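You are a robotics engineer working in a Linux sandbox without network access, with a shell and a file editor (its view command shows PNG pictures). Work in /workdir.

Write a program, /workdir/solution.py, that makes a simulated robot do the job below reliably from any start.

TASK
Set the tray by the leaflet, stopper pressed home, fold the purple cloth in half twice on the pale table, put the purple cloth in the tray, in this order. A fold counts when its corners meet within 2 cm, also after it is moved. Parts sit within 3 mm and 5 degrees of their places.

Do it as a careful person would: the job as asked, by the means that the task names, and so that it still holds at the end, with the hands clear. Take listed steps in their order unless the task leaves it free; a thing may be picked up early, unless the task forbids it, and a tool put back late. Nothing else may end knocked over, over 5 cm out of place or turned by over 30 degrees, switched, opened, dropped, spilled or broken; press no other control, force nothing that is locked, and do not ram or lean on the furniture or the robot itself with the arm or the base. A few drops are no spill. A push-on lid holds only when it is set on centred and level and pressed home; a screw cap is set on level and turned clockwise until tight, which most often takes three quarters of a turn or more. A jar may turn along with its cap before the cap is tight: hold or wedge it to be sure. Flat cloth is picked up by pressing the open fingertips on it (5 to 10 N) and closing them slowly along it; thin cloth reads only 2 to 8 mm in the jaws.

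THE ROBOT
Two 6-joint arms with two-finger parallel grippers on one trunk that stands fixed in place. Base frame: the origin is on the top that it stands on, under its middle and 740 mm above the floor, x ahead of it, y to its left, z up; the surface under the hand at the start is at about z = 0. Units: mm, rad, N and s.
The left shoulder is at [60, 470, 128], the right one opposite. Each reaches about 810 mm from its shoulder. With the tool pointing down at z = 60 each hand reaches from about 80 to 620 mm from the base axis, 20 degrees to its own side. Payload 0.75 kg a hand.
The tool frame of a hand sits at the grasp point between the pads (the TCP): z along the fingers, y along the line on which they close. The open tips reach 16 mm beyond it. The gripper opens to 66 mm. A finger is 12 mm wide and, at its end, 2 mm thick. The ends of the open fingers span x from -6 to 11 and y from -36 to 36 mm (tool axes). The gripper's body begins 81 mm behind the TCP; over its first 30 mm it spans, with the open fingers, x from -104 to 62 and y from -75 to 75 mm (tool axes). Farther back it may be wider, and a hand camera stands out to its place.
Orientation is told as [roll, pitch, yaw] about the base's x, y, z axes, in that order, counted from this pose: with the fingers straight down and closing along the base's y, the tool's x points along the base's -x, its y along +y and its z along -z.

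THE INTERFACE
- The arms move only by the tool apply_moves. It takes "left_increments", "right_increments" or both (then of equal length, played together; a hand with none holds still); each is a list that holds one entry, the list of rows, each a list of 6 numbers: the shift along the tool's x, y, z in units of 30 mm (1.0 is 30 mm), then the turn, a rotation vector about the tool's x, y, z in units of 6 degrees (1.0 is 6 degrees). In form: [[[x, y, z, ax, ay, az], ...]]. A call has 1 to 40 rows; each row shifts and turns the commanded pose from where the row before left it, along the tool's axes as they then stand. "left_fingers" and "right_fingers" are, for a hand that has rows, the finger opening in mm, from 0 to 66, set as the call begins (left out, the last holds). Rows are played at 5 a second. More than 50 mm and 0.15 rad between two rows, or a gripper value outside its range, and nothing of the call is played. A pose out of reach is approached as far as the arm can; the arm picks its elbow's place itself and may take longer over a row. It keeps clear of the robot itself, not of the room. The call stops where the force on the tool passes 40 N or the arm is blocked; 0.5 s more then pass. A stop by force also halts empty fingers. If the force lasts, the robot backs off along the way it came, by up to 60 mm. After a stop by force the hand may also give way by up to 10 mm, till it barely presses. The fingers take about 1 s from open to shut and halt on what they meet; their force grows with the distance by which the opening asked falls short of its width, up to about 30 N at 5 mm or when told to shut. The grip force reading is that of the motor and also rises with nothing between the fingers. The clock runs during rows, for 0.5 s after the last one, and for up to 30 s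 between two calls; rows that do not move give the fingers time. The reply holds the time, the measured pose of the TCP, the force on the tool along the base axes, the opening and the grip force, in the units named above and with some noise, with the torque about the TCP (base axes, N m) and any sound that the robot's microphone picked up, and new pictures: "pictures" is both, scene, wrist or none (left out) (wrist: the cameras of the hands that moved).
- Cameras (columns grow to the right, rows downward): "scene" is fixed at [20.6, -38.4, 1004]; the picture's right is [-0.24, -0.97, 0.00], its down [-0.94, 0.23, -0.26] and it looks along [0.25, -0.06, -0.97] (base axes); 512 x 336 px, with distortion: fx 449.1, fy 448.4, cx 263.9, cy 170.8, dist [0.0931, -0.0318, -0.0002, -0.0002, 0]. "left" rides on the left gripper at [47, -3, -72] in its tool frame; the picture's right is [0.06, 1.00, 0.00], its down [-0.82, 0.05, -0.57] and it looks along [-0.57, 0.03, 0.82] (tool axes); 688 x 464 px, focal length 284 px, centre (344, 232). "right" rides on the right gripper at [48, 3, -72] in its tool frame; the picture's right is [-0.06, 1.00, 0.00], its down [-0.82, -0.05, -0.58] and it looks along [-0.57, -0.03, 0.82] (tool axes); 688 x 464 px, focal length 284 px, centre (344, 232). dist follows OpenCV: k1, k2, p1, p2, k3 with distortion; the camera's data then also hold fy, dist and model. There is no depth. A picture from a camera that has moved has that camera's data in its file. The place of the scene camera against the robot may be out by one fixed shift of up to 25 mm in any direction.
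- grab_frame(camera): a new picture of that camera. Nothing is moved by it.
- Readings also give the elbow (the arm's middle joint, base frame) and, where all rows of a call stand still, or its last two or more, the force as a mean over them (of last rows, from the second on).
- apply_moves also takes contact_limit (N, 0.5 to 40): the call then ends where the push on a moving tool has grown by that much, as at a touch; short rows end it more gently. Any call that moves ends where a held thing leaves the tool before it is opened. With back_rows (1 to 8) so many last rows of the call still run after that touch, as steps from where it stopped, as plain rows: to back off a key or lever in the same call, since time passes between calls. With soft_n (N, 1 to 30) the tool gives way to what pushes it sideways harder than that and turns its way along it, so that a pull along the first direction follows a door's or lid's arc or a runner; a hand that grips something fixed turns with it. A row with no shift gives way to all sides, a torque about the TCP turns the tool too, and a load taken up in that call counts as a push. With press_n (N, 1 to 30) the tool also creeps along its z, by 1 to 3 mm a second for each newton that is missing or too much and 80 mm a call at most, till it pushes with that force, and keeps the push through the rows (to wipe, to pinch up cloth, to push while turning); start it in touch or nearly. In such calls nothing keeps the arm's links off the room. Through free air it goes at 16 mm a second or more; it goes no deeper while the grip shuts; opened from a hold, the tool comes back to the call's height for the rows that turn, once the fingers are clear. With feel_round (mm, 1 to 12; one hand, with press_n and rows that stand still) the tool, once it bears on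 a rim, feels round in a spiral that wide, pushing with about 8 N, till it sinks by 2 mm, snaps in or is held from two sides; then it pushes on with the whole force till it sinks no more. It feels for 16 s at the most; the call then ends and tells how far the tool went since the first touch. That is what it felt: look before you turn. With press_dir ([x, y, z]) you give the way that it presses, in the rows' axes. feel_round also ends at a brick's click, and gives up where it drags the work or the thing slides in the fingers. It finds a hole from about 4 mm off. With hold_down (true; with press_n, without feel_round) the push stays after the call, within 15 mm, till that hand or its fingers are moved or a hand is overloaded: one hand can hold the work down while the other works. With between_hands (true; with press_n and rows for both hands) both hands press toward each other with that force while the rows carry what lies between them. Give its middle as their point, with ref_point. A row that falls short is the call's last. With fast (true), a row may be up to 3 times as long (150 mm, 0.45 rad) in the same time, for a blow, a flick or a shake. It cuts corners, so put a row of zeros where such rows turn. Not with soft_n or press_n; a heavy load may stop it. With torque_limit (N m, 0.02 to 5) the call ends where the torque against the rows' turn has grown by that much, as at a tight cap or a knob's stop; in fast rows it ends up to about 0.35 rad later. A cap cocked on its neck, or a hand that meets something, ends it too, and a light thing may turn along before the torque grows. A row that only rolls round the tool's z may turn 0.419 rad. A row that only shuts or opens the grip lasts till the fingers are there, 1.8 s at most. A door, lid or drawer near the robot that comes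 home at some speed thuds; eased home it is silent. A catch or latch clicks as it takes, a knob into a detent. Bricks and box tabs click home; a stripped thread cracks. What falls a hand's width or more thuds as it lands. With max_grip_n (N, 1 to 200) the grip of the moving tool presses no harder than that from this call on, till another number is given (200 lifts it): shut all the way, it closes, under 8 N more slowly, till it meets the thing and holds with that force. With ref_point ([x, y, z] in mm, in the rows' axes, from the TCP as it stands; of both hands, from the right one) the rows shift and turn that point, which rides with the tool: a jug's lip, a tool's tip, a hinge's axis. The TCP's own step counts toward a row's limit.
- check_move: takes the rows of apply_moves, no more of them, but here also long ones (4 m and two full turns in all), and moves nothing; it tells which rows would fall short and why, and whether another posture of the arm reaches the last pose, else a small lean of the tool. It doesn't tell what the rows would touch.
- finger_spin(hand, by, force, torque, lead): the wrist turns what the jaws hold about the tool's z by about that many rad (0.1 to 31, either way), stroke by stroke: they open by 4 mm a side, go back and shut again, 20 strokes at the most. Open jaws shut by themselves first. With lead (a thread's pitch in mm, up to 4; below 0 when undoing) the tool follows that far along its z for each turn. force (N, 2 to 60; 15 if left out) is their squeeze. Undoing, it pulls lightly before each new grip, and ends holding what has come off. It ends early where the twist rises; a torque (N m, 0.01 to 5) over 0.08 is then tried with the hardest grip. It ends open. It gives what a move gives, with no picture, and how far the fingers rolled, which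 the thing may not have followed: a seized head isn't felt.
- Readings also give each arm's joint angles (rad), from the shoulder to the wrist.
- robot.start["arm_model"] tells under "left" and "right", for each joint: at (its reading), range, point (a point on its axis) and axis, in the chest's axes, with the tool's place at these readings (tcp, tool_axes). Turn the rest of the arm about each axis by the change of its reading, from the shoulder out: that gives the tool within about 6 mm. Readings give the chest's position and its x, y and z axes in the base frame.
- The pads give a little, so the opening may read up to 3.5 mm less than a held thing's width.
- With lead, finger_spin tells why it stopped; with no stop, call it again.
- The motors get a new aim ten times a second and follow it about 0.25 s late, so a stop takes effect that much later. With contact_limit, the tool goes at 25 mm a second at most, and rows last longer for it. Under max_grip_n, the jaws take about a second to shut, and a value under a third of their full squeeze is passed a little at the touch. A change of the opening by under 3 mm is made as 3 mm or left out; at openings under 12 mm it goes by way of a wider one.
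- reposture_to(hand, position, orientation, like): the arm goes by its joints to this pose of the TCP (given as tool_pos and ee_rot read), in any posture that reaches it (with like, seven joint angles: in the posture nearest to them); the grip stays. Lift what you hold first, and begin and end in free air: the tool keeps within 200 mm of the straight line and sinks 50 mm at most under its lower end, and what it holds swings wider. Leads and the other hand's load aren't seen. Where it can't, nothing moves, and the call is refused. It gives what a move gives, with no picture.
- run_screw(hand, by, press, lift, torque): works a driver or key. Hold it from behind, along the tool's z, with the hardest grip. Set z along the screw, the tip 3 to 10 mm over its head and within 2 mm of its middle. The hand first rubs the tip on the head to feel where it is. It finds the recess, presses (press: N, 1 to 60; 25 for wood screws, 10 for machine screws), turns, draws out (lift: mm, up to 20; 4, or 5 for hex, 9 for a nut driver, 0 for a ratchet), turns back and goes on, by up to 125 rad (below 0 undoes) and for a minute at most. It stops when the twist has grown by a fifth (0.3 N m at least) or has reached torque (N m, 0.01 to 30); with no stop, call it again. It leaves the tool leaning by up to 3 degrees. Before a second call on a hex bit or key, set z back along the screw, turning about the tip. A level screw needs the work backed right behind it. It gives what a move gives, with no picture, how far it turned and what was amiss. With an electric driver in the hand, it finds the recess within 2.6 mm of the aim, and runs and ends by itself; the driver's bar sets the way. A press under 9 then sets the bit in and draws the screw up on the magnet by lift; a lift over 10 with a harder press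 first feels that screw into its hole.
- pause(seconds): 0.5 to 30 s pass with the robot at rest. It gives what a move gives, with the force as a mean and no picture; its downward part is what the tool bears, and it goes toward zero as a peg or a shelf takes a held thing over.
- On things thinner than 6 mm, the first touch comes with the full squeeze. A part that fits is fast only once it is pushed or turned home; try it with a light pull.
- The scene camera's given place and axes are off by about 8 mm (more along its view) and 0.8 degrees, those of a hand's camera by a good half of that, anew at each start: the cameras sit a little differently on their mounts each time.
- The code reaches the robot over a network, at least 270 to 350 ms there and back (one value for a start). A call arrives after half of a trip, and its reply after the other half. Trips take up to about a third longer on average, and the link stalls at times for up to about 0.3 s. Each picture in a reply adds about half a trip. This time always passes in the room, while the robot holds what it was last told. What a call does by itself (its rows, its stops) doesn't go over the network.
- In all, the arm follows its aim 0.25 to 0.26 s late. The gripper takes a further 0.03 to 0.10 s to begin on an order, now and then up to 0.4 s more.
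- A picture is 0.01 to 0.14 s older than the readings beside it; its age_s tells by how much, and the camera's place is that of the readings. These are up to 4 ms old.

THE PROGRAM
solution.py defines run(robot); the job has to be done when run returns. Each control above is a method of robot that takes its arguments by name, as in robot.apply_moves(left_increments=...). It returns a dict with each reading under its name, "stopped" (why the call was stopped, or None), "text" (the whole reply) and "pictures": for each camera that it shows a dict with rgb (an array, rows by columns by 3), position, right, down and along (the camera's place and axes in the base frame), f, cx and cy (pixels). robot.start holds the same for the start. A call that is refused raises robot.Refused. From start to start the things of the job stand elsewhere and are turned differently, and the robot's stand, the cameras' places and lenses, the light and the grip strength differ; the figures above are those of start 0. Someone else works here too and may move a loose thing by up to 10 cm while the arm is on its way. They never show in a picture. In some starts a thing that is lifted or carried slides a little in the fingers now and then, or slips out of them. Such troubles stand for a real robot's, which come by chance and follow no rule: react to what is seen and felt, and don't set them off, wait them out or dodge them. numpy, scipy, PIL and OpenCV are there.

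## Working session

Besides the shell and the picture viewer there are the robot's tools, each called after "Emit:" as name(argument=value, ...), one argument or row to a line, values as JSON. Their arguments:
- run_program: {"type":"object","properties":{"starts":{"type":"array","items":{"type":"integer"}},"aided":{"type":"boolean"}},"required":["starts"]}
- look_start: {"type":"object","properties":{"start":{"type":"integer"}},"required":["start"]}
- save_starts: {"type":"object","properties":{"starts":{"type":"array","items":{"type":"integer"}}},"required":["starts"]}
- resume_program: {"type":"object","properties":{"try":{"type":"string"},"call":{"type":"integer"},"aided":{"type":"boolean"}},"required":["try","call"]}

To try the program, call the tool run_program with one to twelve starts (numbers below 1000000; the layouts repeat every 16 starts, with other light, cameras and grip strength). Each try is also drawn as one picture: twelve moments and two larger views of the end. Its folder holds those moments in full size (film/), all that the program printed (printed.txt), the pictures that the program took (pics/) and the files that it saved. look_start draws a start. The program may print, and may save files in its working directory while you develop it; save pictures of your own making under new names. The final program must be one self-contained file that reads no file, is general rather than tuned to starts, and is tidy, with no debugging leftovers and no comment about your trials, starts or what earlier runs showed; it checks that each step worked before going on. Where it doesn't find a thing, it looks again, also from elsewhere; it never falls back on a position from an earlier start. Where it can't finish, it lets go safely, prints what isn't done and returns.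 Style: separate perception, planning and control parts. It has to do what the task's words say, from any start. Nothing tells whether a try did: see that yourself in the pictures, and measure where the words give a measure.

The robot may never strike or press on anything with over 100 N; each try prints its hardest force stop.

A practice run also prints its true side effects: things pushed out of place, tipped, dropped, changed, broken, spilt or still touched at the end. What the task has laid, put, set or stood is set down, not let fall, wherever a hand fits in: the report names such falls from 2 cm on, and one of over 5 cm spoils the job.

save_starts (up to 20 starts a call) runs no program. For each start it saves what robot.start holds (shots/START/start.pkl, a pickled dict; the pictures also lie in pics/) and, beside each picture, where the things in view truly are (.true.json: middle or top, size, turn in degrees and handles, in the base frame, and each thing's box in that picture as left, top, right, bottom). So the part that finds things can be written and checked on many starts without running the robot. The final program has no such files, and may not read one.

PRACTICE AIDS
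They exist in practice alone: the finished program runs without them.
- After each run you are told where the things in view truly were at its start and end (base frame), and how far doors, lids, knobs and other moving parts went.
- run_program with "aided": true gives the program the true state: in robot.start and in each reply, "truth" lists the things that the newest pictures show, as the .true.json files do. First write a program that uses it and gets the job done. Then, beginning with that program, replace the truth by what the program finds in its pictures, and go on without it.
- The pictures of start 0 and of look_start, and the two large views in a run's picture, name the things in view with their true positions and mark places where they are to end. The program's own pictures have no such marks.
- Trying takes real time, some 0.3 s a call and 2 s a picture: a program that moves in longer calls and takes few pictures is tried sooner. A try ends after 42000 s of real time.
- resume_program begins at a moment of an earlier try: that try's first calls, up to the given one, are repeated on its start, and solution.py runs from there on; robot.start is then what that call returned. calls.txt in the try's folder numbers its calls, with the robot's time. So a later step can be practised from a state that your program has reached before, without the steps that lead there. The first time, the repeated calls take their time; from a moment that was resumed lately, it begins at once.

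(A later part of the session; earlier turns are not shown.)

```bash
cd /workdir && cat src/75_cloth_work.py
```

```text
# =============================================================================
# Control: the cloth
# =============================================================================

@dataclass
class Hold:
    """A hand's pinch on the cloth."""
    axes: np.ndarray    # of the hand when it pinched
    body: float         # heading from the pinch into the cloth at that time
    span: float         # the opening for letting go
    deeper: float = 0.0

    def axes_for(self, body):
        """The hand's axes at which the cloth leaves the pinch toward a heading."""
        return turn((body - self.body) * UP) @ self.axes


class ClothWork:
    """Spreads the cloth, folds it twice and lays it in the tray."""

    def __init__(self, crew):
        self.crew, self.rig, self.arms, self.room = crew, crew.rig, crew.arms, crew.room
        self.holds = {}
        self.attempts = 0

    @property
    def centre(self):
        return work_centre(self.room)

    # ---- looking -------------------------------------------------------------

    def overview(self):
        """The cloth from above, from four places over the work area."""
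        views, (x, y) = [], self.centre
        self.rise(HANDS)
        for ahead in (-70, 60):
            self.rig.move({hand: Pose(np.array([x + ahead, y + 150 * side, 245]),
                                      hand_axes(-side * np.pi / 2, 0.08)) for hand, side in SIDE.items()},
                          fingers=dict.fromkeys(HANDS, FULL_OPEN), rest=2, pictures="wrist")
            views += [self.rig.picture(hand) for hand in HANDS]
        [keep(v, "over") for v in views]; show_top(TopView(views), "Tover"); say("overview", cl())  #D
        return TopView(views)

    def wide_view(self):
        """The cloth wherever it lies."""
        self.crew.park(*HANDS)
        return TopView(self.crew.look_round(SURVEY))

    def close_view(self, hand, xy, yaw, height=120):
        """The cloth round a place, from one hand."""
        pose = leaning(self.room, self.arms[hand], at(xy - 25 * along(yaw), height), hand_axes(yaw))
        return TopView([self.crew.look(hand, pose, opening=FULL_OPEN)], self.room.level(xy) + 1.5)

    def tray_view(self):
        """The cloth in the tray, looking along each of its four edges from straight above."""
        box, views = self.room.compartment, []
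        for quarter, aside in ((0, 70), (0, -70), (1, 80), (1, -80)):
            yaw = wrap(box.yaw, np.pi / 2) + quarter * np.pi / 2
            xy = box.centre - 30 * along(yaw) + aside * along(yaw + np.pi / 2)
            stand = leaning(self.room, self.arms["right"], at(xy, 170), hand_axes(yaw))
            views.append(self.crew.look("right", stand, opening=FULL_OPEN))
        return TopView(views, TRAY_FLOOR + 2.5, 15)

    # ---- handling ------------------------------------------------------------

    def rise(self, hands, level=110):
        low = {hand: raised(self.arms[hand], self.arms[hand].pose, level) for hand in hands
               if self.arms[hand].pose.p[2] < level - 10}
        if low:
            self.rig.move(low)

    def touch_down(self, poses, span):
        """Presses open finger tips on the cloth. Returns the poses that are then commanded."""
        def lifted(heights):
            return {hand: pose.shifted(heights[hand] * UP) for hand, pose in poses.items()}

        self.rig.move({hand: route(self.room, self.arms[hand], pose, hand_points(span))
                       for hand, pose in lifted(dict.fromkeys(poses, 60)).items()},
                      fingers=dict.fromkeys(poses, span))
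        self.rig.move(lifted(dict.fromkeys(poses, 25)))
        self.rig.settle(lifted(dict.fromkeys(poses, 25)), 1.0, 2)
        depths = dict.fromkeys(poses, -1.5)
        for _ in range(5):
            pressed = lifted(depths)
            self.rig.move(pressed, step=10, touching=True)
            lags = {hand: self.arms[hand].pose.p[2] - pressed[hand].p[2] for hand in poses}
            light = [hand for hand in poses
                     if lags[hand] < 2 or lags[hand] < 5.5 and self.arms[hand].force[2] < 6]
            if not light:
                break
            for hand in light:
                depths[hand] -= max(3.2 - lags[hand], 1.5)
        return pressed

    def lift_off(self, poses):
        """Lifts shut fingers just clear of the table. Returns the hands that hold cloth."""
        for _ in range(3):
            if not self.rig.move({hand: pose.shifted(10 * UP) for hand, pose in poses.items()}, step=8,
                                 rest=4, fingers=dict.fromkeys(poses, 0), touching=True):
                break
        for hand in poses:
            self.arms[hand].rebase(None, None)
        return [hand for hand in poses if self.arms[hand].opening > 1.0]

    def pinch(self, poses, span):
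        """Pinches the cloth up with one hand or both. Returns the hands that hold it."""
        self.touch_down(poses, span)
        t0 = DEV["clock"]; down = [(self.arms[h].tips - poses[h].apply(TIPS), self.arms[h].force[2]) for h in poses]  #D
        self.rig.fingers(dict.fromkeys(poses, 0), rows=2)
        first = [self.arms[h].opening for h in poses]  #D
        holding = self.lift_off(poses)
        say("pinch", list(poses), span, down, DEV["clock"] - t0, first, [self.arms[h].opening for h in poses])  #D
        return holding

    def take(self, hand, xy, body, at_tip, prefer=None):
        """Looks closely and pinches the cloth at a tip, across the line that halves it, or near xy."""
        arm = self.arms[hand]
        for span in (40, 44, 50, 56):
            yaw = pinch_pose(self.room, arm, xy + 25 * at_tip * along(body), body, prefer)[1]
            top = self.close_view(hand, xy + 25 * at_tip * along(body), yaw)
            if at_tip:
                xy = top.tip(-along(body), xy)
            spot = top.pinch_spot(xy, body, span, 5 if at_tip else 7)
            show_top(top, "aim", [spot], box=(max(0, int(xy[0]) - 90), max(0, int(xy[0]) - 90) + 180, int(xy[1]) - 90, int(xy[1]) + 90))  #D
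            if elbow_room(self.room, spot) < span / 2 + 8:
                break
            pose, prefer = pinch_pose(self.room, arm, spot, body, yaw)
            if self.pinch({hand: pose}, span):
                self.holds[hand] = Hold(hand_axes(prefer), body, span)
                return
        raise Setback("the cloth cannot be pinched up")

    def carry(self, paths, bodies, step=20, rest=1, tilts=None):
        """Moves the pinches through points; the cloth is to leave them toward the given headings."""
        self.rig.move({hand: [leaning(self.room, self.arms[hand], point, tilt @ self.holds[hand].axes_for(body))
                              for point, body, tilt in zip(points, np.broadcast_to(bodies[hand], len(points)),
                                                           tilts or itertools.repeat(np.eye(3)))]
                       for hand, points in paths.items()}, step=step, rest=rest)
        say("holding", [(h, self.arms[h].opening, self.arms[h].grip) for h in paths])  #D
        if any(self.arms[hand].opening < 1.0 for hand in paths):
            raise Setback("the cloth has slipped out of the fingers")

    def drape(self, folds, width):
        """Lifts the crease that the hands hold `width` apart, lays the cloth down by it and lets go."""
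        left, right = (self.arms[hand].tips[:2] for hand in HANDS)
        plan = plan_drape(self.room, folds)
        lifts, lays = plan.stations((left + right) / 2, heading(left - right))
        for stations, step, rest in ((lifts, 20, 5), (lays, 15, 1)):
            self.carry({hand: [station.tips(side, width, self.holds[hand].deeper) for station in stations]
                        for hand, side in SIDE.items()},
                       {hand: [station.across + np.pi * (side > 0) for station in stations]
                        for hand, side in SIDE.items()}, step, rest, [station.tilt for station in stations])
            say("hung" if rest > 1 else "laid", folds, self.arms["left"].tips, cl()); rest > 1 and scene(self.rig, "hung")  #D
        if plan.tilt:
            self.release(HANDS, False)
        else:
            self.stroke_down(HANDS, plan.way)

    def stroke_down(self, hands, way):
        """Lets go of a crease that has been laid, and strokes it flat toward a heading."""
        arms = {hand: self.arms[hand] for hand in hands}
        self.rig.fingers(dict.fromkeys(hands, 12), rows=2)
        self.rig.move({hand: leaning(self.room, arm, arm.tips + at(30 * along(way), 6), arm.pose.R)
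                       for hand, arm in arms.items()}, step=10, touching=True)
        self.draw_back(hands)

    def draw_back(self, hands):
        for hand in hands:
            del self.holds[hand]
        self.rig.move({hand: raised(self.arms[hand], backed_off(self.arms[hand].pose, 70), 0)
                       for hand in hands}, step=20)

    def release(self, hands, press=True):
        """Lets go and draws back; with `press`, the tips open along the table."""
        if press:
            self.rig.move({hand: tips_at(at(self.arms[hand].tips, 0.0), self.arms[hand].pose.R)
                           for hand in hands}, step=8, touching=True)
        self.rig.fingers({hand: self.holds[hand].span for hand in hands}, rows=2)
        self.draw_back(hands)

    def lay_aside(self):
        """After a setback: lowers what the hands still hold over the work area, and lets go."""
        (x, y), self.holds = self.centre, {}
        holding = [hand for hand, arm in self.arms.items() if arm.shut and 0.6 < arm.opening < 14]
        try:
            if len(holding) == 1 and self.arms[holding[0]].tips[2] > 40:
                hand, arm = holding[0], self.arms[holding[0]]
                self.crew.park(OTHER[hand])
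                axes, end = hand_axes(arm.pose.yaw), (x, y + 70 * SIDE[hand])
                points = at(arm.tips, max(arm.tips[2], 300)), at(end, 300), at(end, 50)
                self.rig.move({hand: [leaning(self.room, arm, point, axes) for point in points]}, step=20)
        except Setback:
            pass
        self.crew.put_everything_down()

    def move_off(self, part):
        """Lifts the heap off a part, or just away if the part is unknown, and lowers it elsewhere."""
        room, heap = self.room, self.room.cloth
        if not len(heap.base):
            raise Setback("the cloth cannot be seen")
        near = heap.base.mean(0) if part is None else part.centre[:2]
        spots = heap.base[(heap.distance(at_level(heap.base, 28)) < 2)
                          & (room.clearance(at_level(heap.base, 30)) > 28)]
        xy = min(spots if len(spots) else heap.base, key=lambda spot: dist(spot, near))
        hand = "left" if xy[1] > -10 else "right"
        self.crew.park(OTHER[hand])
        line = heading(near - xy)
        try:
            pose, yaw = pinch_pose(room, self.arms[hand], xy, line)
        except Setback:
            line = self.arms[hand].bearing(xy)
            pose, yaw = pinch_pose(room, self.arms[hand], xy, line)
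        if not (self.pinch({hand: pose}, 40) or self.pinch({hand: pose}, 50)):
            raise Setback("the cloth cannot be pinched up")
        self.holds[hand] = Hold(hand_axes(yaw), line, 44)
        places, gaps = room.free_spots((250, 400), (-140, 80), cloth=False)
        gaps = np.minimum(gaps, np.linalg.norm(places - near, axis=1) - 30)
        place = places[np.argmax(np.minimum(gaps, 130) + 0.15 * places[:, 0])]
        self.carry({hand: [at(xy, 160), at(xy, 340), at(place, 370)]}, {hand: line}, 20, 3)
        self.carry({hand: [at(place, 200), at(place, 55)]}, {hand: line})
        self.release([hand], False)

    # ---- spreading -----------------------------------------------------------

    def stretch_out(self, hand):
        """Lays the cloth out in a line by one pinch. Returns a view, its far tip and its length."""
        side, (x, y), arm = SIDE[hand], self.centre, self.arms[hand]
        body = {hand: -side * np.pi / 2}
        start, end = np.array([x - 30, y - side * 110]), np.array([x - 30, y + side * 300])
        self.crew.park(OTHER[hand])
        lift = 300 if self.room.tray.aside(arm.tips) < -10 and arm.tips[2] < 35 else 120
        self.carry({hand: [at(arm.tips, lift), at((x - 30, y), 420)]}, body, 30, 4)
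        self.carry({hand: laying_path(start, end, 375, 50)}, body, 25)
        top = self.close_view(OTHER[hand], end - (0, side * 290), side * np.pi / 2, 200)
        tip = top.tip((0, -side))
        show_top(top, "Tline", [tip]); say("line", hand, dist(tip, arm.tips[:2]) + 0.5 * arm.tips[2], cl())  #D
        return top, tip, dist(tip, arm.tips[:2]) + 0.5 * arm.tips[2]

    def take_second_hem(self, hand):
        """With the cloth held near two opposite corners, one hand changes to a corner between them.

        Laid down by both pinches, the cloth trails that corner. Returns whether the hand has it.
        """
        other, side, (x, y) = OTHER[hand], SIDE[hand], self.centre
        half = dist(self.arms[hand].tips, self.arms[other].tips) / 2
        lanes, bodies = {hand: y + side * half, other: y - side * half}, {hand: -side * 1.9, other: side * 2.4}
        self.carry({name: [at((x, lane), 260)] for name, lane in lanes.items()}, bodies, 25, 4)
        self.carry({name: laying_path(np.array([115, lanes[name]]), np.array([x + 130, lanes[name]]), 210, height)
                    for name, height in ((hand, 20), (other, 42))}, bodies)
        self.release([hand], False)
        top = self.close_view(hand, np.array([x - 70, y + side * 15]), -side * 0.6, 200)
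        corner = top.corner(top.tip((-1, 0)))
        grip = hem_grip(top, corner, side * np.pi / 2)
        show_top(top, "Tpair", [corner.point]); say("pair", dist(corner.point, self.arms[other].tips[:2]), cl())  #D
        if not (grip and 250 < dist(corner.point, self.arms[other].tips[:2]) < 310):
            return False
        self.take(hand, *grip, False, grip[1])
        return True

    def spread(self, top):
        """Goes hand over hand until it holds a crease along one hem, and lays the cloth open by it."""
        grips = first_grips(self.room, self.arms, top)
        if not grips:
            raise Setback("the cloth lies where the fingers cannot take it")
        first = grips[self.attempts // 2 % min(len(grips), 3)]
        hand = first.hand
        show_top(top, "Tfirst", [first.xy]); say("SPREAD", self.attempts, hand, first.xy, first.at_tip, len(grips), cl())  #D
        self.crew.park(OTHER[hand])
        self.take(hand, first.xy, first.body, first.at_tip)
        for _ in range(8):
            top, tip, length = self.stretch_out(hand)
            grip = length > 330 and hem_grip(top, top.corner(tip), 0.0)
            if grip:
                self.take(OTHER[hand], *grip, False, grip[1])
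                if self.take_second_hem(hand):
                    return self.drape(0, CLOTH - 26)
            else:
                self.release([hand], False)
                self.crew.park(hand)
                self.take(OTHER[hand], tip, top.inward(tip, 60), True)
            hand = OTHER[hand]
        raise Setback("no two corners of the cloth can be found")

    # ---- folding and stowing -------------------------------------------------

    def still_there(self, top, poses):
        """Brings the hands over their poses and looks whether the cloth lies as it did."""
        self.rig.move({hand: pose.shifted(60 * UP) for hand, pose in poses.items()}, pictures="wrist")
        [keep(self.rig.picture(hand), "hover") for hand in poses]  #D
        return TopView([self.rig.picture(hand) for hand in poses]).agrees_with(top)

    def take_crease(self, poses, bodies):
        """Pinches a single layer with both hands."""
        holding = self.pinch(poses, 44)
        if len(holding) < 2:
            holding += self.pinch({hand: pose for hand, pose in poses.items() if hand not in holding}, 48)
        self.holds = {hand: Hold(poses[hand].R, bodies[hand], 44) for hand in holding}

    def take_ridge(self, poses, bodies):
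        """Takes two layers with both hands.

        Only where the layers are joined does a pinch get both. Lifted there, they rise into a
        ridge, which the other hand clamps at its foot.
        """
        first = closed_side(self.room)
        second, yaw = OTHER[first], poses[first].yaw
        if not (self.pinch({first: poses[first]}, 50) or self.pinch({first: poses[first]}, 50)):
            return
        lift, lean, z = DEV.get("ridge", (32, 0.4, 5))  #D
        lifted = tips_at(poses[first].apply(TIPS) + lift * UP, hand_axes(yaw, lean, yaw + np.pi))
        self.holds[first] = Hold(lifted.R, bodies[first], 14)
        self.rig.move({first: lifted}, step=10)
        keep(self.rig.look(second), "tent"); say("tent", self.arms[first].opening, cl())  #D
        if z is None:
            got = self.pinch({second: poses[second]}, 66)
        else:
            clamp = {second: poses[second].shifted(z * UP)}
            self.rig.move({second: poses[second].shifted(25 * UP)})
            self.rig.move(clamp, step=10, touching=True)
            self.rig.fingers({second: 0}, rows=2)
            got = self.lift_off(clamp)
        if got:
            self.holds[second] = Hold(poses[second].R, bodies[second], 14, DEEPER)
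        keep(self.rig.look(second), "two"); say("two", self.arms[second].opening, cl())  #D

    def fold(self, top, sheet, folds):
        """Lays the cloth anew so that it has so many folds; with none, it is turned over.

        Returns False if it has been left lying, because it was moved or a pinch has failed.
        """
        ends = crease_ends(self.room, top, sheet, folds)
        poses = crease_poses(self.room, self.arms, ends)
        for hand, pose in poses.items():
            self.crew.travel(hand, pose.shifted((0, SIDE[hand] * 110, 90)), opening=FULL_OPEN)
        if self.still_there(top, poses):
            take = self.take_crease if folds < 2 else self.take_ridge
            take(poses, {hand: heading(ends[OTHER[hand]] - ends[hand]) for hand in HANDS})
        taken = len(self.holds) == 2
        if taken:
            self.drape(folds, dist(*ends.values()) - 2)
        elif self.holds:
            self.release(list(self.holds))
        self.rig.move({hand: raised(arm, arm.pose.shifted((0, SIDE[hand] * 100, 0)), 130)
                       for hand, arm in self.arms.items()})
        return taken

    def scoop(self, pose, outward, span):
        """Clamps all layers of a fold: the inner finger stays put and the outer one sweeps the edge up."""
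        arm = self.arms["right"]
        anchor, lead = pose.apply(TIPS)[:2] - span / 2 * along(outward), 0.0
        down = self.touch_down({"right": pose}, span)["right"]
        for opening in np.linspace(span, 14, 5)[1:]:
            goal = down.shifted(at(((opening - span) / 2 - lead) * along(outward), 0))
            self.rig.move({"right": goal}, fingers={"right": opening}, touching=True)
            creep = (arm.tips[:2] - anchor) @ along(outward) - arm.opening / 2
            lead = np.clip(lead + 0.7 * creep, -4, 6)
            say("step", arm.opening, creep, arm.tips[2], arm.force)  #D
        goal = goal.shifted(at(-4 * along(outward), 0))
        self.rig.move({"right": goal}, fingers={"right": 0}, touching=True, rest=4)
        self.rig.fingers({"right": 0}, rows=2)
        self.lift_off({"right": arm.pose})
        keep(self.rig.look("right"), "scoop"); say("scooped", arm.opening, spread(), cl())  #D

    def stow(self, top, sheet, depth):
        """Carries the packet by its last fold into the tray. Returns False if it is still on the table."""
        arm, span, outward = self.arms["right"], depth + 9, sheet.yaw + np.pi
        pose, yaw = scoop_pose(self.room, arm, top.edge(sheet.centre, along(outward)), outward, depth, span)
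        self.crew.park("left")
        self.crew.travel("right", pose.shifted(70 * UP), opening=FULL_OPEN)
        if not self.still_there(top, {"right": pose}):
            return False
        self.scoop(pose, outward, span)
        body, xy = sheet.yaw, arm.tips[:2]
        self.holds["right"] = Hold(hand_axes(yaw), body, 14)
        if not 2.6 < arm.opening < 5.6:
            self.release(["right"], False)
            return False
        self.carry({"right": [at(xy + 30 * along(body), 70), at(xy + 100 * along(body), 185)]},
                   {"right": body}, 15, 3)
        path, tilts, body = stowing_path(self.room)
        self.carry({"right": path[:1]}, {"right": body}, 15, 6)
        say("over", spread(), cl())  #D
        self.carry({"right": path[1:]}, {"right": body}, 15, tilts=tilts[1:])
        say("laid", spread(), cl())  #D
        self.release(["right"], False)
        return True

    def is_stowed(self):
        """Whether the cloth lies within the compartment, with the outline of a good double fold."""
        top = self.tray_view()
        show_top(top, "Ttray", box=(40, 560, -520, 230)); say("tray", cl())  #D
        return bool(top.folded(2)) and self.room.compartment.aside(top.outline).max() < 3

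    def fold_and_stow(self, top, before_stowing):
        """One attempt, from cloth in any state. Returns None if it is done, else a view of the cloth."""
        self.spread(top)
        folds, depths = 0, [26, 22, 29]
        for _ in range(7):
            top = self.overview()
            sheet, clean = (top.folded(folds), True) if folds else top.opened()
            if not sheet or not depths:
                return top
            if not clean:
                self.fold(top, sheet, 0)
            elif folds < 2:
                folds += self.fold(top, sheet, folds + 1)
            else:
                before_stowing()
                if self.stow(top, sheet, depths.pop(0)):
                    return None if self.is_stowed() else self.wide_view()
        return self.overview()

    def do(self, before_stowing):
        """Starts afresh from spreading until the folded cloth is seen in the tray."""
        top = None
        for self.attempts in range(12):
            if self.attempts >= DEV["attempts"]: break  #D
            self.room.cloth = None
            try:
                top = self.fold_and_stow(top or self.wide_view(), before_stowing)
                if top is None:
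                    return
            except Setback:
                say("SETBACK", sys.exc_info()[1])  #D
                self.lay_aside()
                top = None
        raise Unfinished("the cloth is not folded twice and in the tray")
```

```bash
cd /workdir && cat src/45_cloth_planning.py src/30_cloth_seeing.py
```

```text
# =============================================================================
# Planning: the cloth
# =============================================================================

TILT = 0.7          # how far the hands lean when they lay four layers, which a sharp bend would shift
DEEPER = 22.0       # by how much the clamp on a ridge reaches deeper than a pinch


def work_centre(room):
    """The middle of the free stretch of table on which the cloth is spread."""
    centres = lattice([min(275.0, room.leaflet.foot - 195)], np.arange(-140.0, 80.0, 5.0))
    points = at_level(centres[:, None] + lattice(*[np.linspace(-0.5, 0.5, 7) * CLOTH] * 2), 5)
    gaps = np.minimum(room.tray.distance(points), room.board.distance(points) + 10).min(1)
    return centres[np.argmax(np.minimum(gaps, 45) - 0.1 * np.abs(centres[:, 1]))]


def leaning(room, arm, point, axes):
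    """The tool pose with the tips at a point, swung from `axes` no more than reach and room ask."""
    best, best_gap, bearing = None, -np.inf, arm.bearing(point)
    for lean in np.arange(0.0, 1.5, 0.05):
        for toward in (bearing, bearing + np.pi, heading(-point), 0.0)[:4 if 0 < lean < 0.7 else 1]:
            pose = tips_at(point, turn(lean * at(along(toward - np.pi / 2), 0)) @ axes)
            if arm.margin(pose) > 0.11:
                gap = room.clearance(pose.apply(HAND_BODY)).min()
                if gap > 20:
                    return pose
                if gap > best_gap + 2:
                    best, best_gap = pose, gap
    if best_gap < 3:
        raise Setback(f"the {arm.name} hand cannot reach {np.round(point)}")
    return best


def pinch_pose(room, arm, xy, line, prefer=None):
    """The pose for a pinch at xy with the tool's x along a line, of the two ways round the better.

    Returns it with its yaw.
    """
    prefer = arm.bearing(xy) if prefer is None else prefer
    nearest = prefer + wrap(line - prefer, np.pi)
    level = max(room.level(xy + aside * along(line + np.pi / 2)) for aside in (-22, 0, 22))
    for yaw in (nearest, nearest - np.pi * np.sign(nearest - arm.bearing(xy))):
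        for lean in np.arange(0.0, 0.9, 0.05):
            toward = yaw + np.pi * (np.cos(yaw - arm.bearing(xy)) < 0)
            pose = tips_at(at(xy, level), hand_axes(yaw, lean, toward))
            if (min(arm.margin(pose), arm.margin(pose.shifted(70 * UP))) > 0.1
                    and room.clearance(pose.apply(HAND_BODY)).min() > 10):
                return pose, yaw
    raise Setback(f"the {arm.name} hand cannot pinch at {np.round(xy)}")


def elbow_room(room, spots):
    """The room for a pinch at spots: on the table, on the board or in the tray's compartment."""
    return np.maximum(room.clearance(at_level(spots, 18), board=False), -room.compartment.aside(spots))


@dataclass
class FirstGrip:
    hand: str
    xy: np.ndarray
    body: float
    at_tip: bool


def first_grips(room, arms, top):
    """Places at which cloth in any state can be lifted: clean corners first, then tips, then any."""
    middle, choices = work_centre(room), []
    tips = [top.tip(along(angle)) for angle in np.radians(np.arange(0, 360, 15))]
    tips = [tip for k, tip in enumerate(tips) if k == 0 or dist(tip, tips[k - 1]) > 12]
    inner = top.spots[::97][top.sample(top.depth, top.spots[::97]) > min(24, 0.8 * top.depth.max())]
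    inner = inner[np.argsort(-elbow_room(room, inner))][:40:8]
    for at_tip, xy in [(True, tip) for tip in tips] + [(False, spot) for spot in inner]:
        hand = "left" if xy[1] > middle[1] else "right"
        body = top.inward(xy, 60) if at_tip else arms[hand].bearing(xy)
        spot = xy + 28 * at_tip * along(body)
        try:
            pose = pinch_pose(room, arms[hand], spot, body)[0]
        except Setback:
            continue
        if elbow_room(room, spot) > 42:
            merit = (at_tip + 2 * (at_tip and top.is_corner(xy)) - angle_between(pose.R[:, 2], -UP)
                     - dist(spot, middle + (0, 80 * SIDE[hand])) / 300)
            choices.append((merit, FirstGrip(hand, xy, body, at_tip)))
    return [grip for _, grip in sorted(choices, key=lambda choice: -choice[0])]


def hem_grip(top, corner, toward):
    """The place for a flap's crease on one hem of a corner, and the heading from it into the cloth.

    None if that hem does not lie straight.
    """
    way, inward = corner.hem(toward)
    line = corner.point + (FLAP + np.arange(-20, 21, 4))[:, None] * along(way)
    say("hem", top.sample(top.depth, line), top.sample(top.depth, [corner.point]))  #D
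    if np.abs(top.sample(top.depth, line)).max() > 8:
        return None
    return corner.point + FLAP * along(way), inward


def laying_path(start, end, length, height):
    """Points for laying down what hangs `length` below the tips, from `start` to `end`.

    The hem is brushed along the table first, so that it trails and does not curl under.
    """
    way = end - start
    brush = min(1 - (length - 45 - height + 12) / np.linalg.norm(way), 0.5)
    shares = [0, brush] + list(np.linspace(brush, 1, 6)[1:])
    heights = [length + 8, length - 45] + list(np.linspace(length - 45, height, 6)[1:])
    return [at(start, length + 30)] + [at(start + share * way, z) for share, z in zip(shares, heights)]


def tilting(way, angle):
    """The turn that leans a hand toward the way in which it lays, so that its fingers trail."""
    return turn(angle * at(along(way + np.pi / 2), 0))


@dataclass
class Station:
    """A place on the way of a crease that both hands hold."""
    middle: np.ndarray
    across: float       # heading from the right hand to the left
    tilt: np.ndarray

    def tips(self, side, width, deeper):
        return self.middle + at(side * width / 2 * along(self.across), 0) - deeper * self.tilt @ UP


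@dataclass
class Drape:
    """Both hands lift a crease by its ends, and lay what hangs from it down from `start` to `end`."""
    start: np.ndarray
    end: np.ndarray
    length: float       # of what hangs below the finger tips
    across: float
    height: float = 6.0
    tilt: float = 0.0

    @property
    def way(self):
        return heading(self.end - self.start)

    def stations(self, middle, across):
        """The stations on the way up from where the crease lies, and those on the way down."""
        lays = laying_path(self.start, self.end, self.length, self.height + 2)
        lays.append(at(self.end + 18 * along(self.way), self.height))
        lifts = [at(middle, 70), *np.linspace(at(middle, self.length + 45), lays[0], 7)]
        headings = across + np.linspace(-1 / 6, 1, 8).clip(0) * wrap(self.across - across)
        return ([Station(point, turned, np.eye(3)) for point, turned in zip(lifts, headings)],
                [Station(point, self.across, tilting(self.way, self.tilt * (k > 0)))
                 for k, point in enumerate(lays[1:])])


def closed_side(room):
    """The side toward which the first fold is laid."""
    return "left" if work_centre(room)[1] > -25 else "right"


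def plan_drape(room, folds):
    """How the cloth is laid that is to have so many folds.

    Open, it is laid ahead; then to one side; then toward the robot.
    """
    centre, side = work_centre(room), SIDE[closed_side(room)]
    if folds == 0:
        return Drape(np.array([85, centre[1]]), centre + (100, 0), CLOTH - 40, np.pi / 2)
    if folds == 1:
        return Drape(centre - (0, 100 * side), centre + (0, 65 * side), CLOTH / 2 - 15, np.pi * (side < 0))
    return Drape(centre + (100, 0), centre - (60, 0), CLOTH / 2 - 15, np.pi / 2, 9 + DEEPER * np.cos(TILT), TILT)


def crease_ends(room, top, sheet, folds):
    """Where the hands pinch the crease that gives so many folds; for none, that of a flap."""
    ahead = (FLAP, CLOTH / 2, sheet.size[0] / 2)[folds] - sheet.size[0] / 2
    ends = {}
    for hand, side in SIDE.items():
        outward = along(sheet.yaw + side * np.pi / 2)
        inset = 10 if folds < 2 else 8 if hand == closed_side(room) else 23
        ends[hand] = top.edge(sheet.point(ahead, 0), outward) - inset * outward
    show_top(top, "Tends", list(ends.values()))  #D
    return ends


def crease_poses(room, arms, ends):
    """Poses for pinching both ends of a crease. Hands that are close together lean apart."""
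    poses = {}
    for hand, xy in ends.items():
        inward = heading(ends[OTHER[hand]] - xy)
        if dist(*ends.values()) > 235:
            poses[hand] = pinch_pose(room, arms[hand], xy, inward, inward)[0]
        else:
            twist = wrap(inward + np.pi - arms[hand].bearing(xy - (45, 0)))
            yaw = inward + np.pi - twist + np.clip(twist, -2.85, 2.85)
            poses[hand] = tips_at(at(xy, 0), hand_axes(yaw, 0.3, yaw + np.pi))
    return poses


def scoop_pose(room, arm, edge, outward, depth, span):
    """The pose that has one finger tip `depth` within an edge and the other, a little lower, outside.

    Returns it with its yaw.
    """
    xy = edge + (span / 2 - depth) * along(outward)
    pose, yaw = pinch_pose(room, arm, xy, outward + np.pi / 2)
    return tips_at(at(xy, 1.5), turn(4 / span * at(along(outward + np.pi / 2), 0)) @ pose.R), yaw


def stowing_path(room):
    """Points and tilts for laying the hanging packet into the compartment, and the way that it trails."""
    box = room.compartment
    body = wrap(box.yaw, np.pi / 2)
    steps = (88, 180, 0), (68, 142, 0.3), (14, 92, 1), (-38, 34, 1), (-54, 19, 1)
    return ([at(box.centre + ahead * along(body), z) for ahead, z, _ in steps],
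            [tilting(body + np.pi, share * TILT) for *_, share in steps], body)


# =============================================================================
# Perception: the cloth
# =============================================================================

CLOTH = 290.0       # the cloth's side
FLAP = 48.0         # the strip that is doubled over while the cloth hangs open between the hands
QUADRANTS = np.array([(1, 1), (-1, 1), (-1, -1), (1, -1)])


def grown(mask, radius):
    return ndimage.distance_transform_edt(~mask) <= radius if mask.any() else mask


def largest_patch(mask):
    labels, count = ndimage.label(mask)
    if not count:
        return mask
    return ndimage.binary_fill_holes(labels == np.argmax(np.bincount(labels.ravel())[1:]) + 1)


def cloth_pixels(view, darkest=50):
    """Masks of the purple cloth with its white stripes, and of bare wood."""
    red, blue, light = view.tints
    clear = view.clear
    purple = ndimage.binary_opening((blue > 0.24) & (red > -0.12) & (light > 45) & clear,
                                    iterations=2)
    cloth = grown(purple, 12) & (blue > 0.0) & (red > -0.15) & clear
    cloth = ndimage.binary_propagation(purple, mask=ndimage.binary_opening(cloth))
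    return cloth, clear & ~cloth & (blue < -0.04) & (red > 0.04) & (light > darkest)


def shirt_pixels(view):
    red, blue, light = view.tints
    yellow = ndimage.binary_opening((blue < -0.45) & (red < -0.55 * blue) & (light > 30), iterations=3)
    return grown(yellow, 8)


class Heap:
    """The space that a heap of cloth may take up: a mound over the footprint that the views show."""

    STEP = 8.0

    def __init__(self, views, masks, area, height, smoothing):
        xs, ys = np.arange(*area[:2], self.STEP), np.arange(*area[2:], self.STEP)
        spots = lattice(xs, ys)
        base = (vote(views, masks, at_level(spots, 3.0)) > 0.65).reshape(len(xs), len(ys))
        base = largest_patch(~grown(~grown(largest_patch(base), smoothing), smoothing))
        tops = np.minimum(10 + 1.3 * self.STEP * ndimage.distance_transform_edt(base), height) * base
        self.base = spots[base.ravel()]
        self.tree = cKDTree(np.concatenate([at_level(spots[tops.ravel() > z], z)
                                            for z in np.arange(3.0, height, self.STEP)]))

    def distance(self, points):
        return np.minimum(self.tree.query(points, distance_upper_bound=150)[0], 150) - self.STEP / 2


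@dataclass
class Corner:
    """The place where two hems meet at a right angle, or would if the tip were not curled."""
    point: np.ndarray
    bisector: float

    def hem(self, toward):
        """The headings along the hem that runs more toward a direction, and from it into the cloth."""
        side = np.sign(wrap(toward - self.bisector))
        return self.bisector + side * np.pi / 4, self.bisector - side * np.pi / 4


class TopView:
    """The cloth's outline on the table at one pixel per mm, carved from several views."""

    CORNER, SIZE = np.array([0.0, -520.0]), (600, 940)

    def __init__(self, views, level=1.5, darkest=50):
        grid = np.stack([*np.meshgrid(*map(np.arange, self.SIZE), indexing="ij")], -1) + self.CORNER
        grid = np.concatenate([grid, np.full(self.SIZE + (1,), level)], -1)
        cloth, bare = np.zeros(self.SIZE, np.float32), np.zeros(self.SIZE, np.float32)
        self.rgb, sharpest = np.zeros(self.SIZE + (3,), np.uint8), np.zeros(self.SIZE)
        for view in views:
            pixels = view.project(grid).astype(np.float32)
            masks = np.dstack([*cloth_pixels(view, darkest), view.clear]).astype(np.float32)
            masks = cv2.remap(masks, pixels, None, cv2.INTER_LINEAR)
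            weight = (view.camera.p[2] / np.sum((grid - view.camera.p) ** 2, -1) * 300) ** 2
            cloth += weight * masks[..., 0]
            bare += weight * masks[..., 1]
            better = weight * (masks[..., 2] > 0.99) > sharpest
            self.rgb[better] = cv2.remap(view.rgb, pixels, None, cv2.INTER_LINEAR)[better]
            sharpest[better] = weight[better]
        self.bare = bare > 0.6 * cloth + 1e-3
        self.cloth = largest_patch(ndimage.binary_opening((cloth > 0.01) & ~self.bare))
        self.depth = (ndimage.distance_transform_edt(self.cloth)
                      - ndimage.distance_transform_edt(~self.cloth))
        contours = cv2.findContours(self.cloth.astype(np.uint8), cv2.RETR_EXTERNAL,
                                    cv2.CHAIN_APPROX_NONE)[0]
        if not contours:
            raise Setback("the cloth cannot be seen")
        self.outline = max(contours, key=len)[:, 0, ::-1] + self.CORNER

    def sample(self, image, points):
        return ndimage.map_coordinates(image, (np.asarray(points, float) - self.CORNER).T, order=1)

    @cached_property
    def spots(self):
        return np.argwhere(self.cloth) + self.CORNER

    def agrees_with(self, earlier):
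        """Whether the cloth still lies where an earlier view has shown it."""
        changed = self.bare & (earlier.depth > 7) | self.cloth & (earlier.depth < -9)
        say("changed", changed.sum())  #D
        return changed.sum() < 500

    def tip(self, direction, near=None, radius=45):
        """The outline's farthest point in a direction, if need be of those near a place."""
        points = self.outline
        if near is not None:
            points = points[np.linalg.norm(points - near, axis=1) < radius]
        if not len(points):
            raise Setback("the cloth is not where it should be")
        reach = points @ unit(direction)
        return points[reach > reach.max() - 1.0].mean(0)

    def inward(self, point, radius=40):
        """The heading from a point of the outline into the cloth."""
        spots = self.spots - point
        return heading(spots[np.linalg.norm(spots, axis=1) < radius].mean(0))

    def is_corner(self, tip):
        """Whether the cloth fills a right angle at a tip, as a corner that is not curled does."""
        radii = np.linalg.norm(self.spots - tip, axis=1)
        angles = [np.sum((a <= radii) & (radii < b)) * 2 / (b * b - a * a) for a, b in ((12, 25), (25, 45))]
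        say("angles", np.degrees(angles))  #D
        return all(80 < angle < 112 for angle in np.degrees(angles))

    def weave(self, point, radius):
        """The heading of the stripes round a point, to which all hems run parallel or square."""
        pale = ndimage.gaussian_filter(self.rgb[..., 1] / (self.rgb[..., 2] + 1.0), 1.5)
        spots = self.spots[np.linalg.norm(self.spots - point, axis=1) < radius]
        spots = spots[self.sample(self.depth, spots) > 7]
        dx, dy = (self.sample(slope, spots) for slope in np.gradient(pale))
        return np.angle(-np.sum((dx + 1j * dy) ** 2)) / 2

    def corner(self, tip):
        """The corner at a tip of the outline."""
        inward = self.inward(tip, 60)
        bisector = inward + wrap(self.weave(tip, 80) + np.pi / 4 - inward, np.pi / 2)
        axes = along(bisector + np.array([np.pi / 4, -np.pi / 4]))
        points = self.outline[np.linalg.norm(self.outline - tip, axis=1) < 60]
        return Corner(np.percentile(points @ axes.T, 10, axis=0) @ axes, bisector)

    def edge(self, start, direction):
        """The last point of the cloth on a line from `start`."""
        line = start + np.arange(0, 260, 0.5)[:, None] * unit(direction)
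        inside = np.flatnonzero(self.sample(self.depth, line) > 0.5)
        if not len(inside):
            raise Setback("the cloth is not where it should be")
        return line[inside[-1]]

    def pinch_spot(self, target, yaw, span, margin=5.0):
        """The place nearest to `target` where both open finger tips bear on cloth."""
        offsets = lattice(np.arange(-70, 71), np.arange(-70, 71))
        spots = target + offsets[np.argsort(np.linalg.norm(offsets, axis=1))]
        for aside in (-1, 0, 1):
            foot = aside * (span / 2 + 1) * along(yaw + np.pi / 2)
            spots = spots[self.sample(self.depth, spots + foot) >= margin]
        if not len(spots):
            raise Setback("there is no place to pinch the cloth")
        return spots[0]

    def rectangle(self, size):
        """The rectangle of about a given size that runs along the most of the outline."""
        points = self.outline[::3]

        def score(rows, width):
            local = np.einsum("nmi,nji->nmj", points - rows[:, None, :2],
                              along(rows[:, 2:3] + np.array([0, np.pi / 2])))
            beyond = (np.abs(local) - rows[:, None, 3:] / 2).max(-1)
            return (np.exp(-(beyond / width) ** 2) - ramp(beyond, width, 4 * width)).mean(1)

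        shifts = np.arange(-30, 31, 10)
        rows = lattice(*(c + shifts for c in self.spots.mean(0)), np.radians(np.arange(-45, 45, 5)), size[:1], size[1:])
        best = rows[np.argmax(score(rows, 10))]
        for width in (8, 4):
            best, support = climb(lambda rows: score(rows, width), best, [3, 3, 0.02, 4, 4], 4)
        return Slab((*best[3:], 0), best[:2], best[2], support)

    def flaws(self, sheet):
        """How far the cloth falls short of a rectangle's corners, and misses points along its sides."""
        corners = np.array([sheet.point(*(sign * sheet.size[:2] / 2)) for sign in QUADRANTS])
        sides = np.linspace(corners, np.roll(corners, -1, 0), 21)[3:-3]
        return -self.sample(self.depth, corners), np.abs(self.sample(self.depth, sides.reshape(-1, 2))).reshape(-1, 4).T

    def opened(self):
        """The cloth as a rectangle if it lies more or less open, else None.

        Also returns whether its outline is clean, but for the far side, where a flap may lie.
        """
        sheet = self.rectangle(np.array([len(self.spots) / CLOTH, CLOTH]))
        corners, (left, near, right, _) = self.flaws(sheet)
        say("opened", sheet.centre, np.array(sheet.size[:2]), np.degrees(sheet.yaw), sheet.support, corners, left[3:].max(), near.max(), right[:-3].max())  #D
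        clean = (corners[1:3].max() < 9.5 and max(*left[3:], *near, *right[:-3]) < 7.5
                 and -9 < sheet.size[1] - CLOTH < 12)
        return sheet if sheet.size[0] > 195 and abs(sheet.size[1] - CLOTH) < 18 and sheet.support > 0.4 else None, clean

    def folded(self, folds):
        """The cloth as a rectangle, if it has the clean outline that so many folds give; else None.

        Layers that miss each other make a folded side too long, by half of what they miss.
        """
        halved = np.array([folds > 1, True])
        size = CLOTH / (1 + halved)
        sheet = self.rectangle(size)
        (corners, sides), excess = self.flaws(sheet), sheet.size[:2] - size
        say("sheet", folds, sheet.centre, excess, np.degrees(sheet.yaw), sheet.support, corners, sides.max(1), spread())  #D
        clean = corners.max() < 9.5 and sides.max() < 7.5
        return sheet if clean and np.all((-9 < excess) & (excess < np.where(halved, 9, 12))) else None

    def corners(self, sheet):
        return np.array([self.tip(sheet.point(*sign) - sheet.centre) for sign in QUADRANTS])
```

```bash
cd /workdir && cat src/10_geometry.py src/60_control.py
```

```text
import itertools
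from dataclasses import dataclass, field, replace
from functools import cached_property

import cv2
import numpy as np
from scipy import ndimage
from scipy.spatial import cKDTree
from scipy.spatial.distance import cdist
from scipy.spatial.transform import Rotation

HANDS = ("left", "right")
UP = np.array([0.0, 0.0, 1.0])
TOOL_DOWN = np.diag([-1.0, 1.0, -1.0])


class Unfinished(Exception):
    """A step could not be done, even after looking and trying again."""


class Setback(Unfinished):
    """One attempt has failed; another may succeed."""


# =============================================================================
# Geometry and kinematics
# =============================================================================

def unit(v):
    v = np.asarray(v, float)
    return v / np.maximum(np.linalg.norm(v, axis=-1, keepdims=True), 1e-9)


def dist(a, b):
    return float(np.linalg.norm(np.subtract(a, b)))


def at(xy, z):
    return np.array([xy[0], xy[1], z], float)


def heading(v):
    return float(np.arctan2(v[1], v[0]))


def along(angle):
    return np.stack([np.cos(angle), np.sin(angle)], -1)


def angle_between(a, b):
    return float(np.arccos(np.clip(unit(a) @ unit(b), -1, 1)))


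def lattice(*axes):
    return np.stack(np.meshgrid(*axes, indexing="ij"), -1).reshape(-1, len(axes))


def at_level(points, z):
    return np.concatenate([points, np.full(np.shape(points)[:-1] + (1,), z)], -1)


def wrap(angle, period=2 * np.pi):
    return (angle + period / 2) % period - period / 2


def turn(vector):
    return cv2.Rodrigues(np.asarray(vector, float))[0]


def turn_vector(matrix):
    return Rotation.from_matrix(matrix).as_rotvec()


def swing(a, b):
    """The smallest turn that takes direction a to direction b."""
    axis = np.cross(a, b)
    if np.linalg.norm(axis) < 1e-6:
        axis = np.cross(a, [0.6, 0.8, 0.0])
    return turn(unit(axis) * angle_between(a, b))


def skew(v):
    half = np.zeros(v.shape[:-1] + (3, 3))
    half[..., 0, 1], half[..., 0, 2], half[..., 1, 2] = -v[..., 2], v[..., 1], -v[..., 0]
    return half - np.swapaxes(half, -1, -2)


def hand_axes(yaw, lean=0.0, toward=None):
    """Tool axes with the fingers down, their tips swung by `lean` toward a heading."""
    toward = yaw if toward is None else toward
    return turn(lean * at(along(toward - np.pi / 2), 0)) @ turn(yaw * UP) @ TOOL_DOWN


@dataclass
class Pose:
    p: np.ndarray
    R: np.ndarray

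    def __matmul__(self, other):
        return Pose(self.p + self.R @ other.p, self.R @ other.R)

    def inverse(self):
        return Pose(-self.R.T @ self.p, self.R.T)

    def apply(self, points):
        return np.asarray(points, float) @ self.R.T + self.p

    def shifted(self, offset):
        return Pose(self.p + offset, self.R)

    @property
    def yaw(self):
        return heading(self.R[:, 1]) - np.pi / 2


class Chain:
    """Kinematics of one arm, built from the robot's own description of it."""

    JOINTS = [0, 1, 3, 4, 5, 6]

    def __init__(self, model, chest):
        readings = np.array(model["at"])[self.JOINTS]
        axes = unit(np.array(model["axis"])[self.JOINTS])
        points = np.array(model["point"])[self.JOINTS] + chest
        frame, self.axes, self.points = Pose(np.zeros(3), np.eye(3)), [], []
        for reading, axis, point in zip(readings, axes, points):
            self.axes.append(np.round(frame.R @ axis))
            self.points.append(frame.apply(point))
            frame = frame @ self._hinge(axis, point, -reading)
        self.tcp = frame.apply(np.array(model["tcp"]) + chest)
        self.signs = np.sum(self.axes, axis=1)
        self.limits = np.array(model["range"])[self.JOINTS]
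        self.shoulder = self.points[1]

    @staticmethod
    def _hinge(axis, point, angle):
        rotation = turn(axis * angle)
        return Pose(point - rotation @ point, rotation)

    def links(self, q):
        """The tool's pose, and the axis and a point of each joint."""
        frame, axes, points = Pose(np.zeros(3), np.eye(3)), [], []
        for angle, axis, point in zip(q, self.axes, self.points):
            axes.append(frame.R @ axis)
            points.append(frame.apply(point))
            frame = frame @ self._hinge(axis, point, angle)
        return Pose(frame.apply(self.tcp), frame.R), np.array(axes), np.array(points)

    def forward(self, q):
        return self.links(q)[0]

    def inverse(self, pose):
        """Joint angles with the elbow up, or None if the arm is too short."""
        shoulder, elbow, wrist = self.points[1], self.points[2], self.points[4]
        goal = pose.p - pose.R[:, 2] * (self.tcp[2] - wrist[2]) - shoulder
        upper, fore = elbow - shoulder, wrist - elbow
        a, b = np.linalg.norm(upper), np.linalg.norm(fore)
        cosine = (goal @ goal - a * a - b * b) / (2 * a * b)
        if abs(cosine) > 1:
            return None
        bend, kink = np.arccos(cosine), np.arctan2(upper[0], upper[2])
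        bearing = heading(goal)
        pitch = (np.arctan2(np.hypot(*goal[:2]), goal[2]) - kink
                 - np.arctan2(b * np.sin(bend), a + b * cosine))
        rest = (turn(bearing * UP) @ turn([0, pitch + bend + kink, 0])).T @ pose.R
        return self.signs * [bearing, pitch, bend + kink, np.arctan2(rest[1, 2], rest[0, 2]),
                             np.arccos(np.clip(rest[2, 2], -1, 1)),
                             np.arctan2(rest[2, 1], -rest[2, 0])]

    def margin(self, q):
        """How far a posture is from joint limits and singularities, in rad."""
        if q is None:
            return -1.0
        return min((q - self.limits[:, 0]).min(), (self.limits[:, 1] - q).min(),
                   q[2] - 0.36, q[4] - 0.2)


# =============================================================================
# Control: the two arms
# =============================================================================

class Arm:
    """One arm: its calibration, its latest readings and the pose it is commanded to."""

    def __init__(self, name, start):
        self.name = name
        self.chain = Chain(start["arm_model"][name], np.array(start["chest position"]))
        self.offsets = np.zeros(6)
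        self.read(start)
        picture = start["pictures"][name]
        axes = Rotation.from_matrix(np.c_[picture["right"], picture["down"], picture["along"]])
        self.nominal_mount = self.pose.inverse() @ Pose(np.array(picture["position"], float),
                                                        axes.as_matrix())
        self.mount = self.nominal_mount
        self.drag = np.zeros(6)
        self.command = self.command_for(self.q, self.drag)
        self.goal = self.pose
        self.shut = False

    def read(self, reply):
        axes = Rotation.from_euler("xyz", reply[self.name + "_ee_rot"]).as_matrix() @ TOOL_DOWN
        q = self.chain.inverse(Pose(np.array(reply[self.name + "_tool_pos"], float), axes))
        told = np.array(reply[self.name + "_joint angles"])[Chain.JOINTS]
        self.q = q if q is not None and np.abs(q - told).max() < 0.02 else told
        self.opening = reply[self.name + "_opening"]
        self.grip = reply[self.name + "_finger_force"]
        self.force = np.array(reply.get(self.name + "_mean force",
                                        reply[self.name + "_wrist_force"]))

    @property
    def pose(self):
        return self.chain.forward(self.q + self.offsets)

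    @property
    def tips(self):
        return self.pose.apply(TIPS)

    def joints_for(self, pose):
        q = self.chain.inverse(pose)
        return None if q is None else q - self.offsets

    def margin(self, pose):
        """How far a pose is from the arm's limits and from swinging the elbow back, in rad."""
        q = self.joints_for(pose)
        if q is None:
            return -1.0
        elbow = self.chain.links(q)[2][2] - self.chain.shoulder
        outside = elbow[1] * np.sign(self.chain.shoulder[1])
        return min(self.chain.margin(q), (70 - outside) / 300, (elbow[0] + 170) / 300)

    def bearing(self, point):
        """The heading from the shoulder to a point."""
        return heading(np.asarray(point)[:2] - self.chain.shoulder[:2])

    def lag(self, q):
        """How far the joints trail their command: by the arm's weight, and by friction."""
        _, axes, points = self.chain.links(q)
        outward = np.cross(axes[1], UP)
        upper, fore = (points[2] - points[1]) @ outward, (points[4] - points[2]) @ outward
        load = (2.2 * upper + 1.3 * fore) / 1000
        return (np.array([0, -22 * load, -0.02 * fore, 0, 0, 0]) / 1000,
                np.array([2.3, 8.7 + 11 * abs(load), 7.5, 2.5, 3.3, 3.5]) / 1000)

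    def command_for(self, q, drag):
        sag, friction = self.lag(q)
        return q + sag + drag * friction

    def commands_for(self, poses):
        """Joint commands along a path, each leading by the friction that it has to overcome."""
        commands, drag, last = [], self.drag.copy(), self.q.copy()
        for pose in poses:
            q = self.joints_for(pose)
            if q is None or self.chain.margin(q) < 0.0 or self.margin(pose) < -0.05:
                raise Setback(f"the {self.name} hand cannot reach {np.round(pose.p)}")
            moves = np.abs(q - last) > 0.0007
            drag[moves], last[moves] = np.sign(q - last)[moves], q[moves]
            commands.append(self.command_for(q, drag))
        return commands

    def rows_for(self, commands):
        rows, last = [], self.chain.forward(self.command)
        for command in commands:
            pose = self.chain.forward(command)
            step = last.inverse() @ pose
            rows.append([*map(float, step.p / 30), *map(float, turn_vector(step.R) / np.radians(6))])
            last = pose
        return rows

    def rebase(self, before, played):
        """After a free move, works out from the readings where in its dead band each joint is."""
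        if played:
            change = played[-1] - played[max(len(played) - 3, 0)] if len(played) > 2 else 0 * before
            moved = self.q - before
            sliding = (np.abs(moved) > 0.0015) & (change * moved >= 0)
            sag, friction = self.lag(self.q)
            lag = (played[-1] - self.q - sag) / friction
            self.drag = np.where(sliding, np.sign(moved), np.clip(lag, -1, 1))
        else:
            self.drag = np.zeros(6)
        self.command = self.command_for(self.q, self.drag)

    def view(self, picture):
        centre = np.array([picture["cx"], picture["cy"]]) - 0.5
        return View(self.name, picture["rgb"], picture["f"], centre, self.pose @ self.mount,
                    self.pose, self.q, self.opening)

    def corrected(self, view):
        """An earlier view with its poses by the present calibration."""
        tool = self.chain.forward(view.q + self.offsets)
        return replace(view, tool=tool, camera=tool @ self.mount)


class Rig:
    """Moves the arms along paths of true tool poses and takes their pictures."""

    MAX_ROWS = 40

    def __init__(self, robot):
        self.robot = robot
        self.arms = {hand: Arm(hand, robot.start) for hand in HANDS}
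        self.reply = robot.start
        self.sounds = []

    def _sample(self, paths, step):
        """Cuts the hands' paths into rows that are played together."""
        poses = {hand: [] for hand in paths}
        last = {hand: self.arms[hand].pose for hand in paths}
        for k in range(max(map(len, paths.values()))):
            goals = {hand: path[min(k, len(path) - 1)] for hand, path in paths.items()}
            count = int(np.ceil(max(
                max(dist(last[hand].p, goal.p) / step,
                    between(self.arms[hand], last[hand], goal, 1)[1] / 0.125, 0.1)
                for hand, goal in goals.items())))
            for hand, goal in goals.items():
                poses[hand] += [between(self.arms[hand], last[hand], goal, (i + 1) / count)[0]
                                for i in range(count)]
            last = goals
        return poses

    def _keep_apart(self, poses):
        """Refuses rows that would bring the hands together."""
        count = len(next(iter(poses.values())))
        tracks = [[arm.pose] + poses.get(hand, [arm.pose] * count) for hand, arm in self.arms.items()]
        gaps = [cdist(left.apply(HAND_BODY), right.apply(HAND_BODY)).min() for left, right in zip(*tracks)]
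        if min(gaps) < min(12, gaps[0] - 4):
            raise Setback("the hands would meet")

    def _within_row_limits(self, commands):
        """Splits the rows that the allowance for friction has made too long."""
        result = {hand: [self.arms[hand].command] for hand in commands}
        for row in zip(*commands.values()):
            parts = 1
            for hand, command in zip(commands, row):
                chain = self.arms[hand].chain
                step = chain.forward(result[hand][-1]).inverse() @ chain.forward(command)
                size = max(np.linalg.norm(step.p) / 48, np.linalg.norm(turn_vector(step.R)) / 0.145)
                parts = max(parts, int(np.ceil(size)))
            for hand, command in zip(commands, row):
                result[hand] += list(np.linspace(result[hand][-1], command, parts + 1)[1:])
        return {hand: list_[1:] for hand, list_ in result.items()}

    def _send(self, rows, fingers=None, **options):
        for hand in rows:
            options[hand + "_increments"] = [rows[hand]]
            if fingers and hand in fingers:
                options[hand + "_fingers"] = float(fingers[hand])
                self.arms[hand].shut = fingers[hand] == 0
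        self.reply = self.robot.apply_moves(**options)
        for arm in self.arms.values():
            arm.read(self.reply)
        self.sounds += [line for line in self.reply["text"].splitlines() if "heard" in line]
        return self.reply["stopped"] or ("out of reach" if "out of reach" in self.reply["text"]
                                         else None)

    def move(self, paths, step=35.0, rest=1, touching=False, fingers=None, **options):
        """Plays a path (a pose or a list of poses) per hand.

        A move that is meant to touch returns why it stopped, if it did; any other must not stop.
        """
        paths = {hand: path if isinstance(path, list) else [path] for hand, path in paths.items()}
        poses = self._sample(paths, step)
        self._keep_apart(poses)
        commands = {hand: self.arms[hand].commands_for(poses[hand]) for hand in poses}
        commands = {hand: list_ + list_[-1:] * rest
                    for hand, list_ in self._within_row_limits(commands).items()}
        for first in range(0, len(next(iter(commands.values()))), self.MAX_ROWS):
            part = {hand: list_[first:first + self.MAX_ROWS] for hand, list_ in commands.items()}
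            before = {hand: self.arms[hand].q for hand in part}
            stop = self._send({hand: self.arms[hand].rows_for(part[hand]) for hand in part},
                              fingers, **options)
            for hand in part:
                arm = self.arms[hand]
                arm.goal, arm.command = paths[hand][-1], part[hand][-1]
                if stop or not touching:
                    arm.rebase(before[hand], None if stop else part[hand][:len(part[hand]) - rest])
            if stop and not touching:
                raise Setback(f"a move was cut short: {stop}")
            if stop:
                return stop
        return None

    def settle(self, goals, tolerance=0.8, tries=4):
        """Nudges the hands until they are where they should be."""
        for _ in range(tries):
            off = {hand: goal for hand, goal in goals.items()
                   if dist(self.arms[hand].pose.p, goal.p) > tolerance}
            if not off:
                return
            self.move(off)

    def fingers(self, openings, rows=3, **options):
        return self._send({hand: [[0.0] * 6] * rows for hand in openings}, openings, **options)

    def press(self, hand, force, rows=15):
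        """Pushes along the fingers with a force, for a few seconds."""
        self._send({hand: [[0.0] * 6] * rows}, press_n=force)
        self.arms[hand].rebase(None, None)

    def picture(self, hand):
        """The view that came with the last reply."""
        return self.arms[hand].view(self.reply["pictures"][hand])

    def look(self, hand):
        return self.arms[hand].view(self.robot.grab_frame(camera=hand)["pictures"][hand])
```

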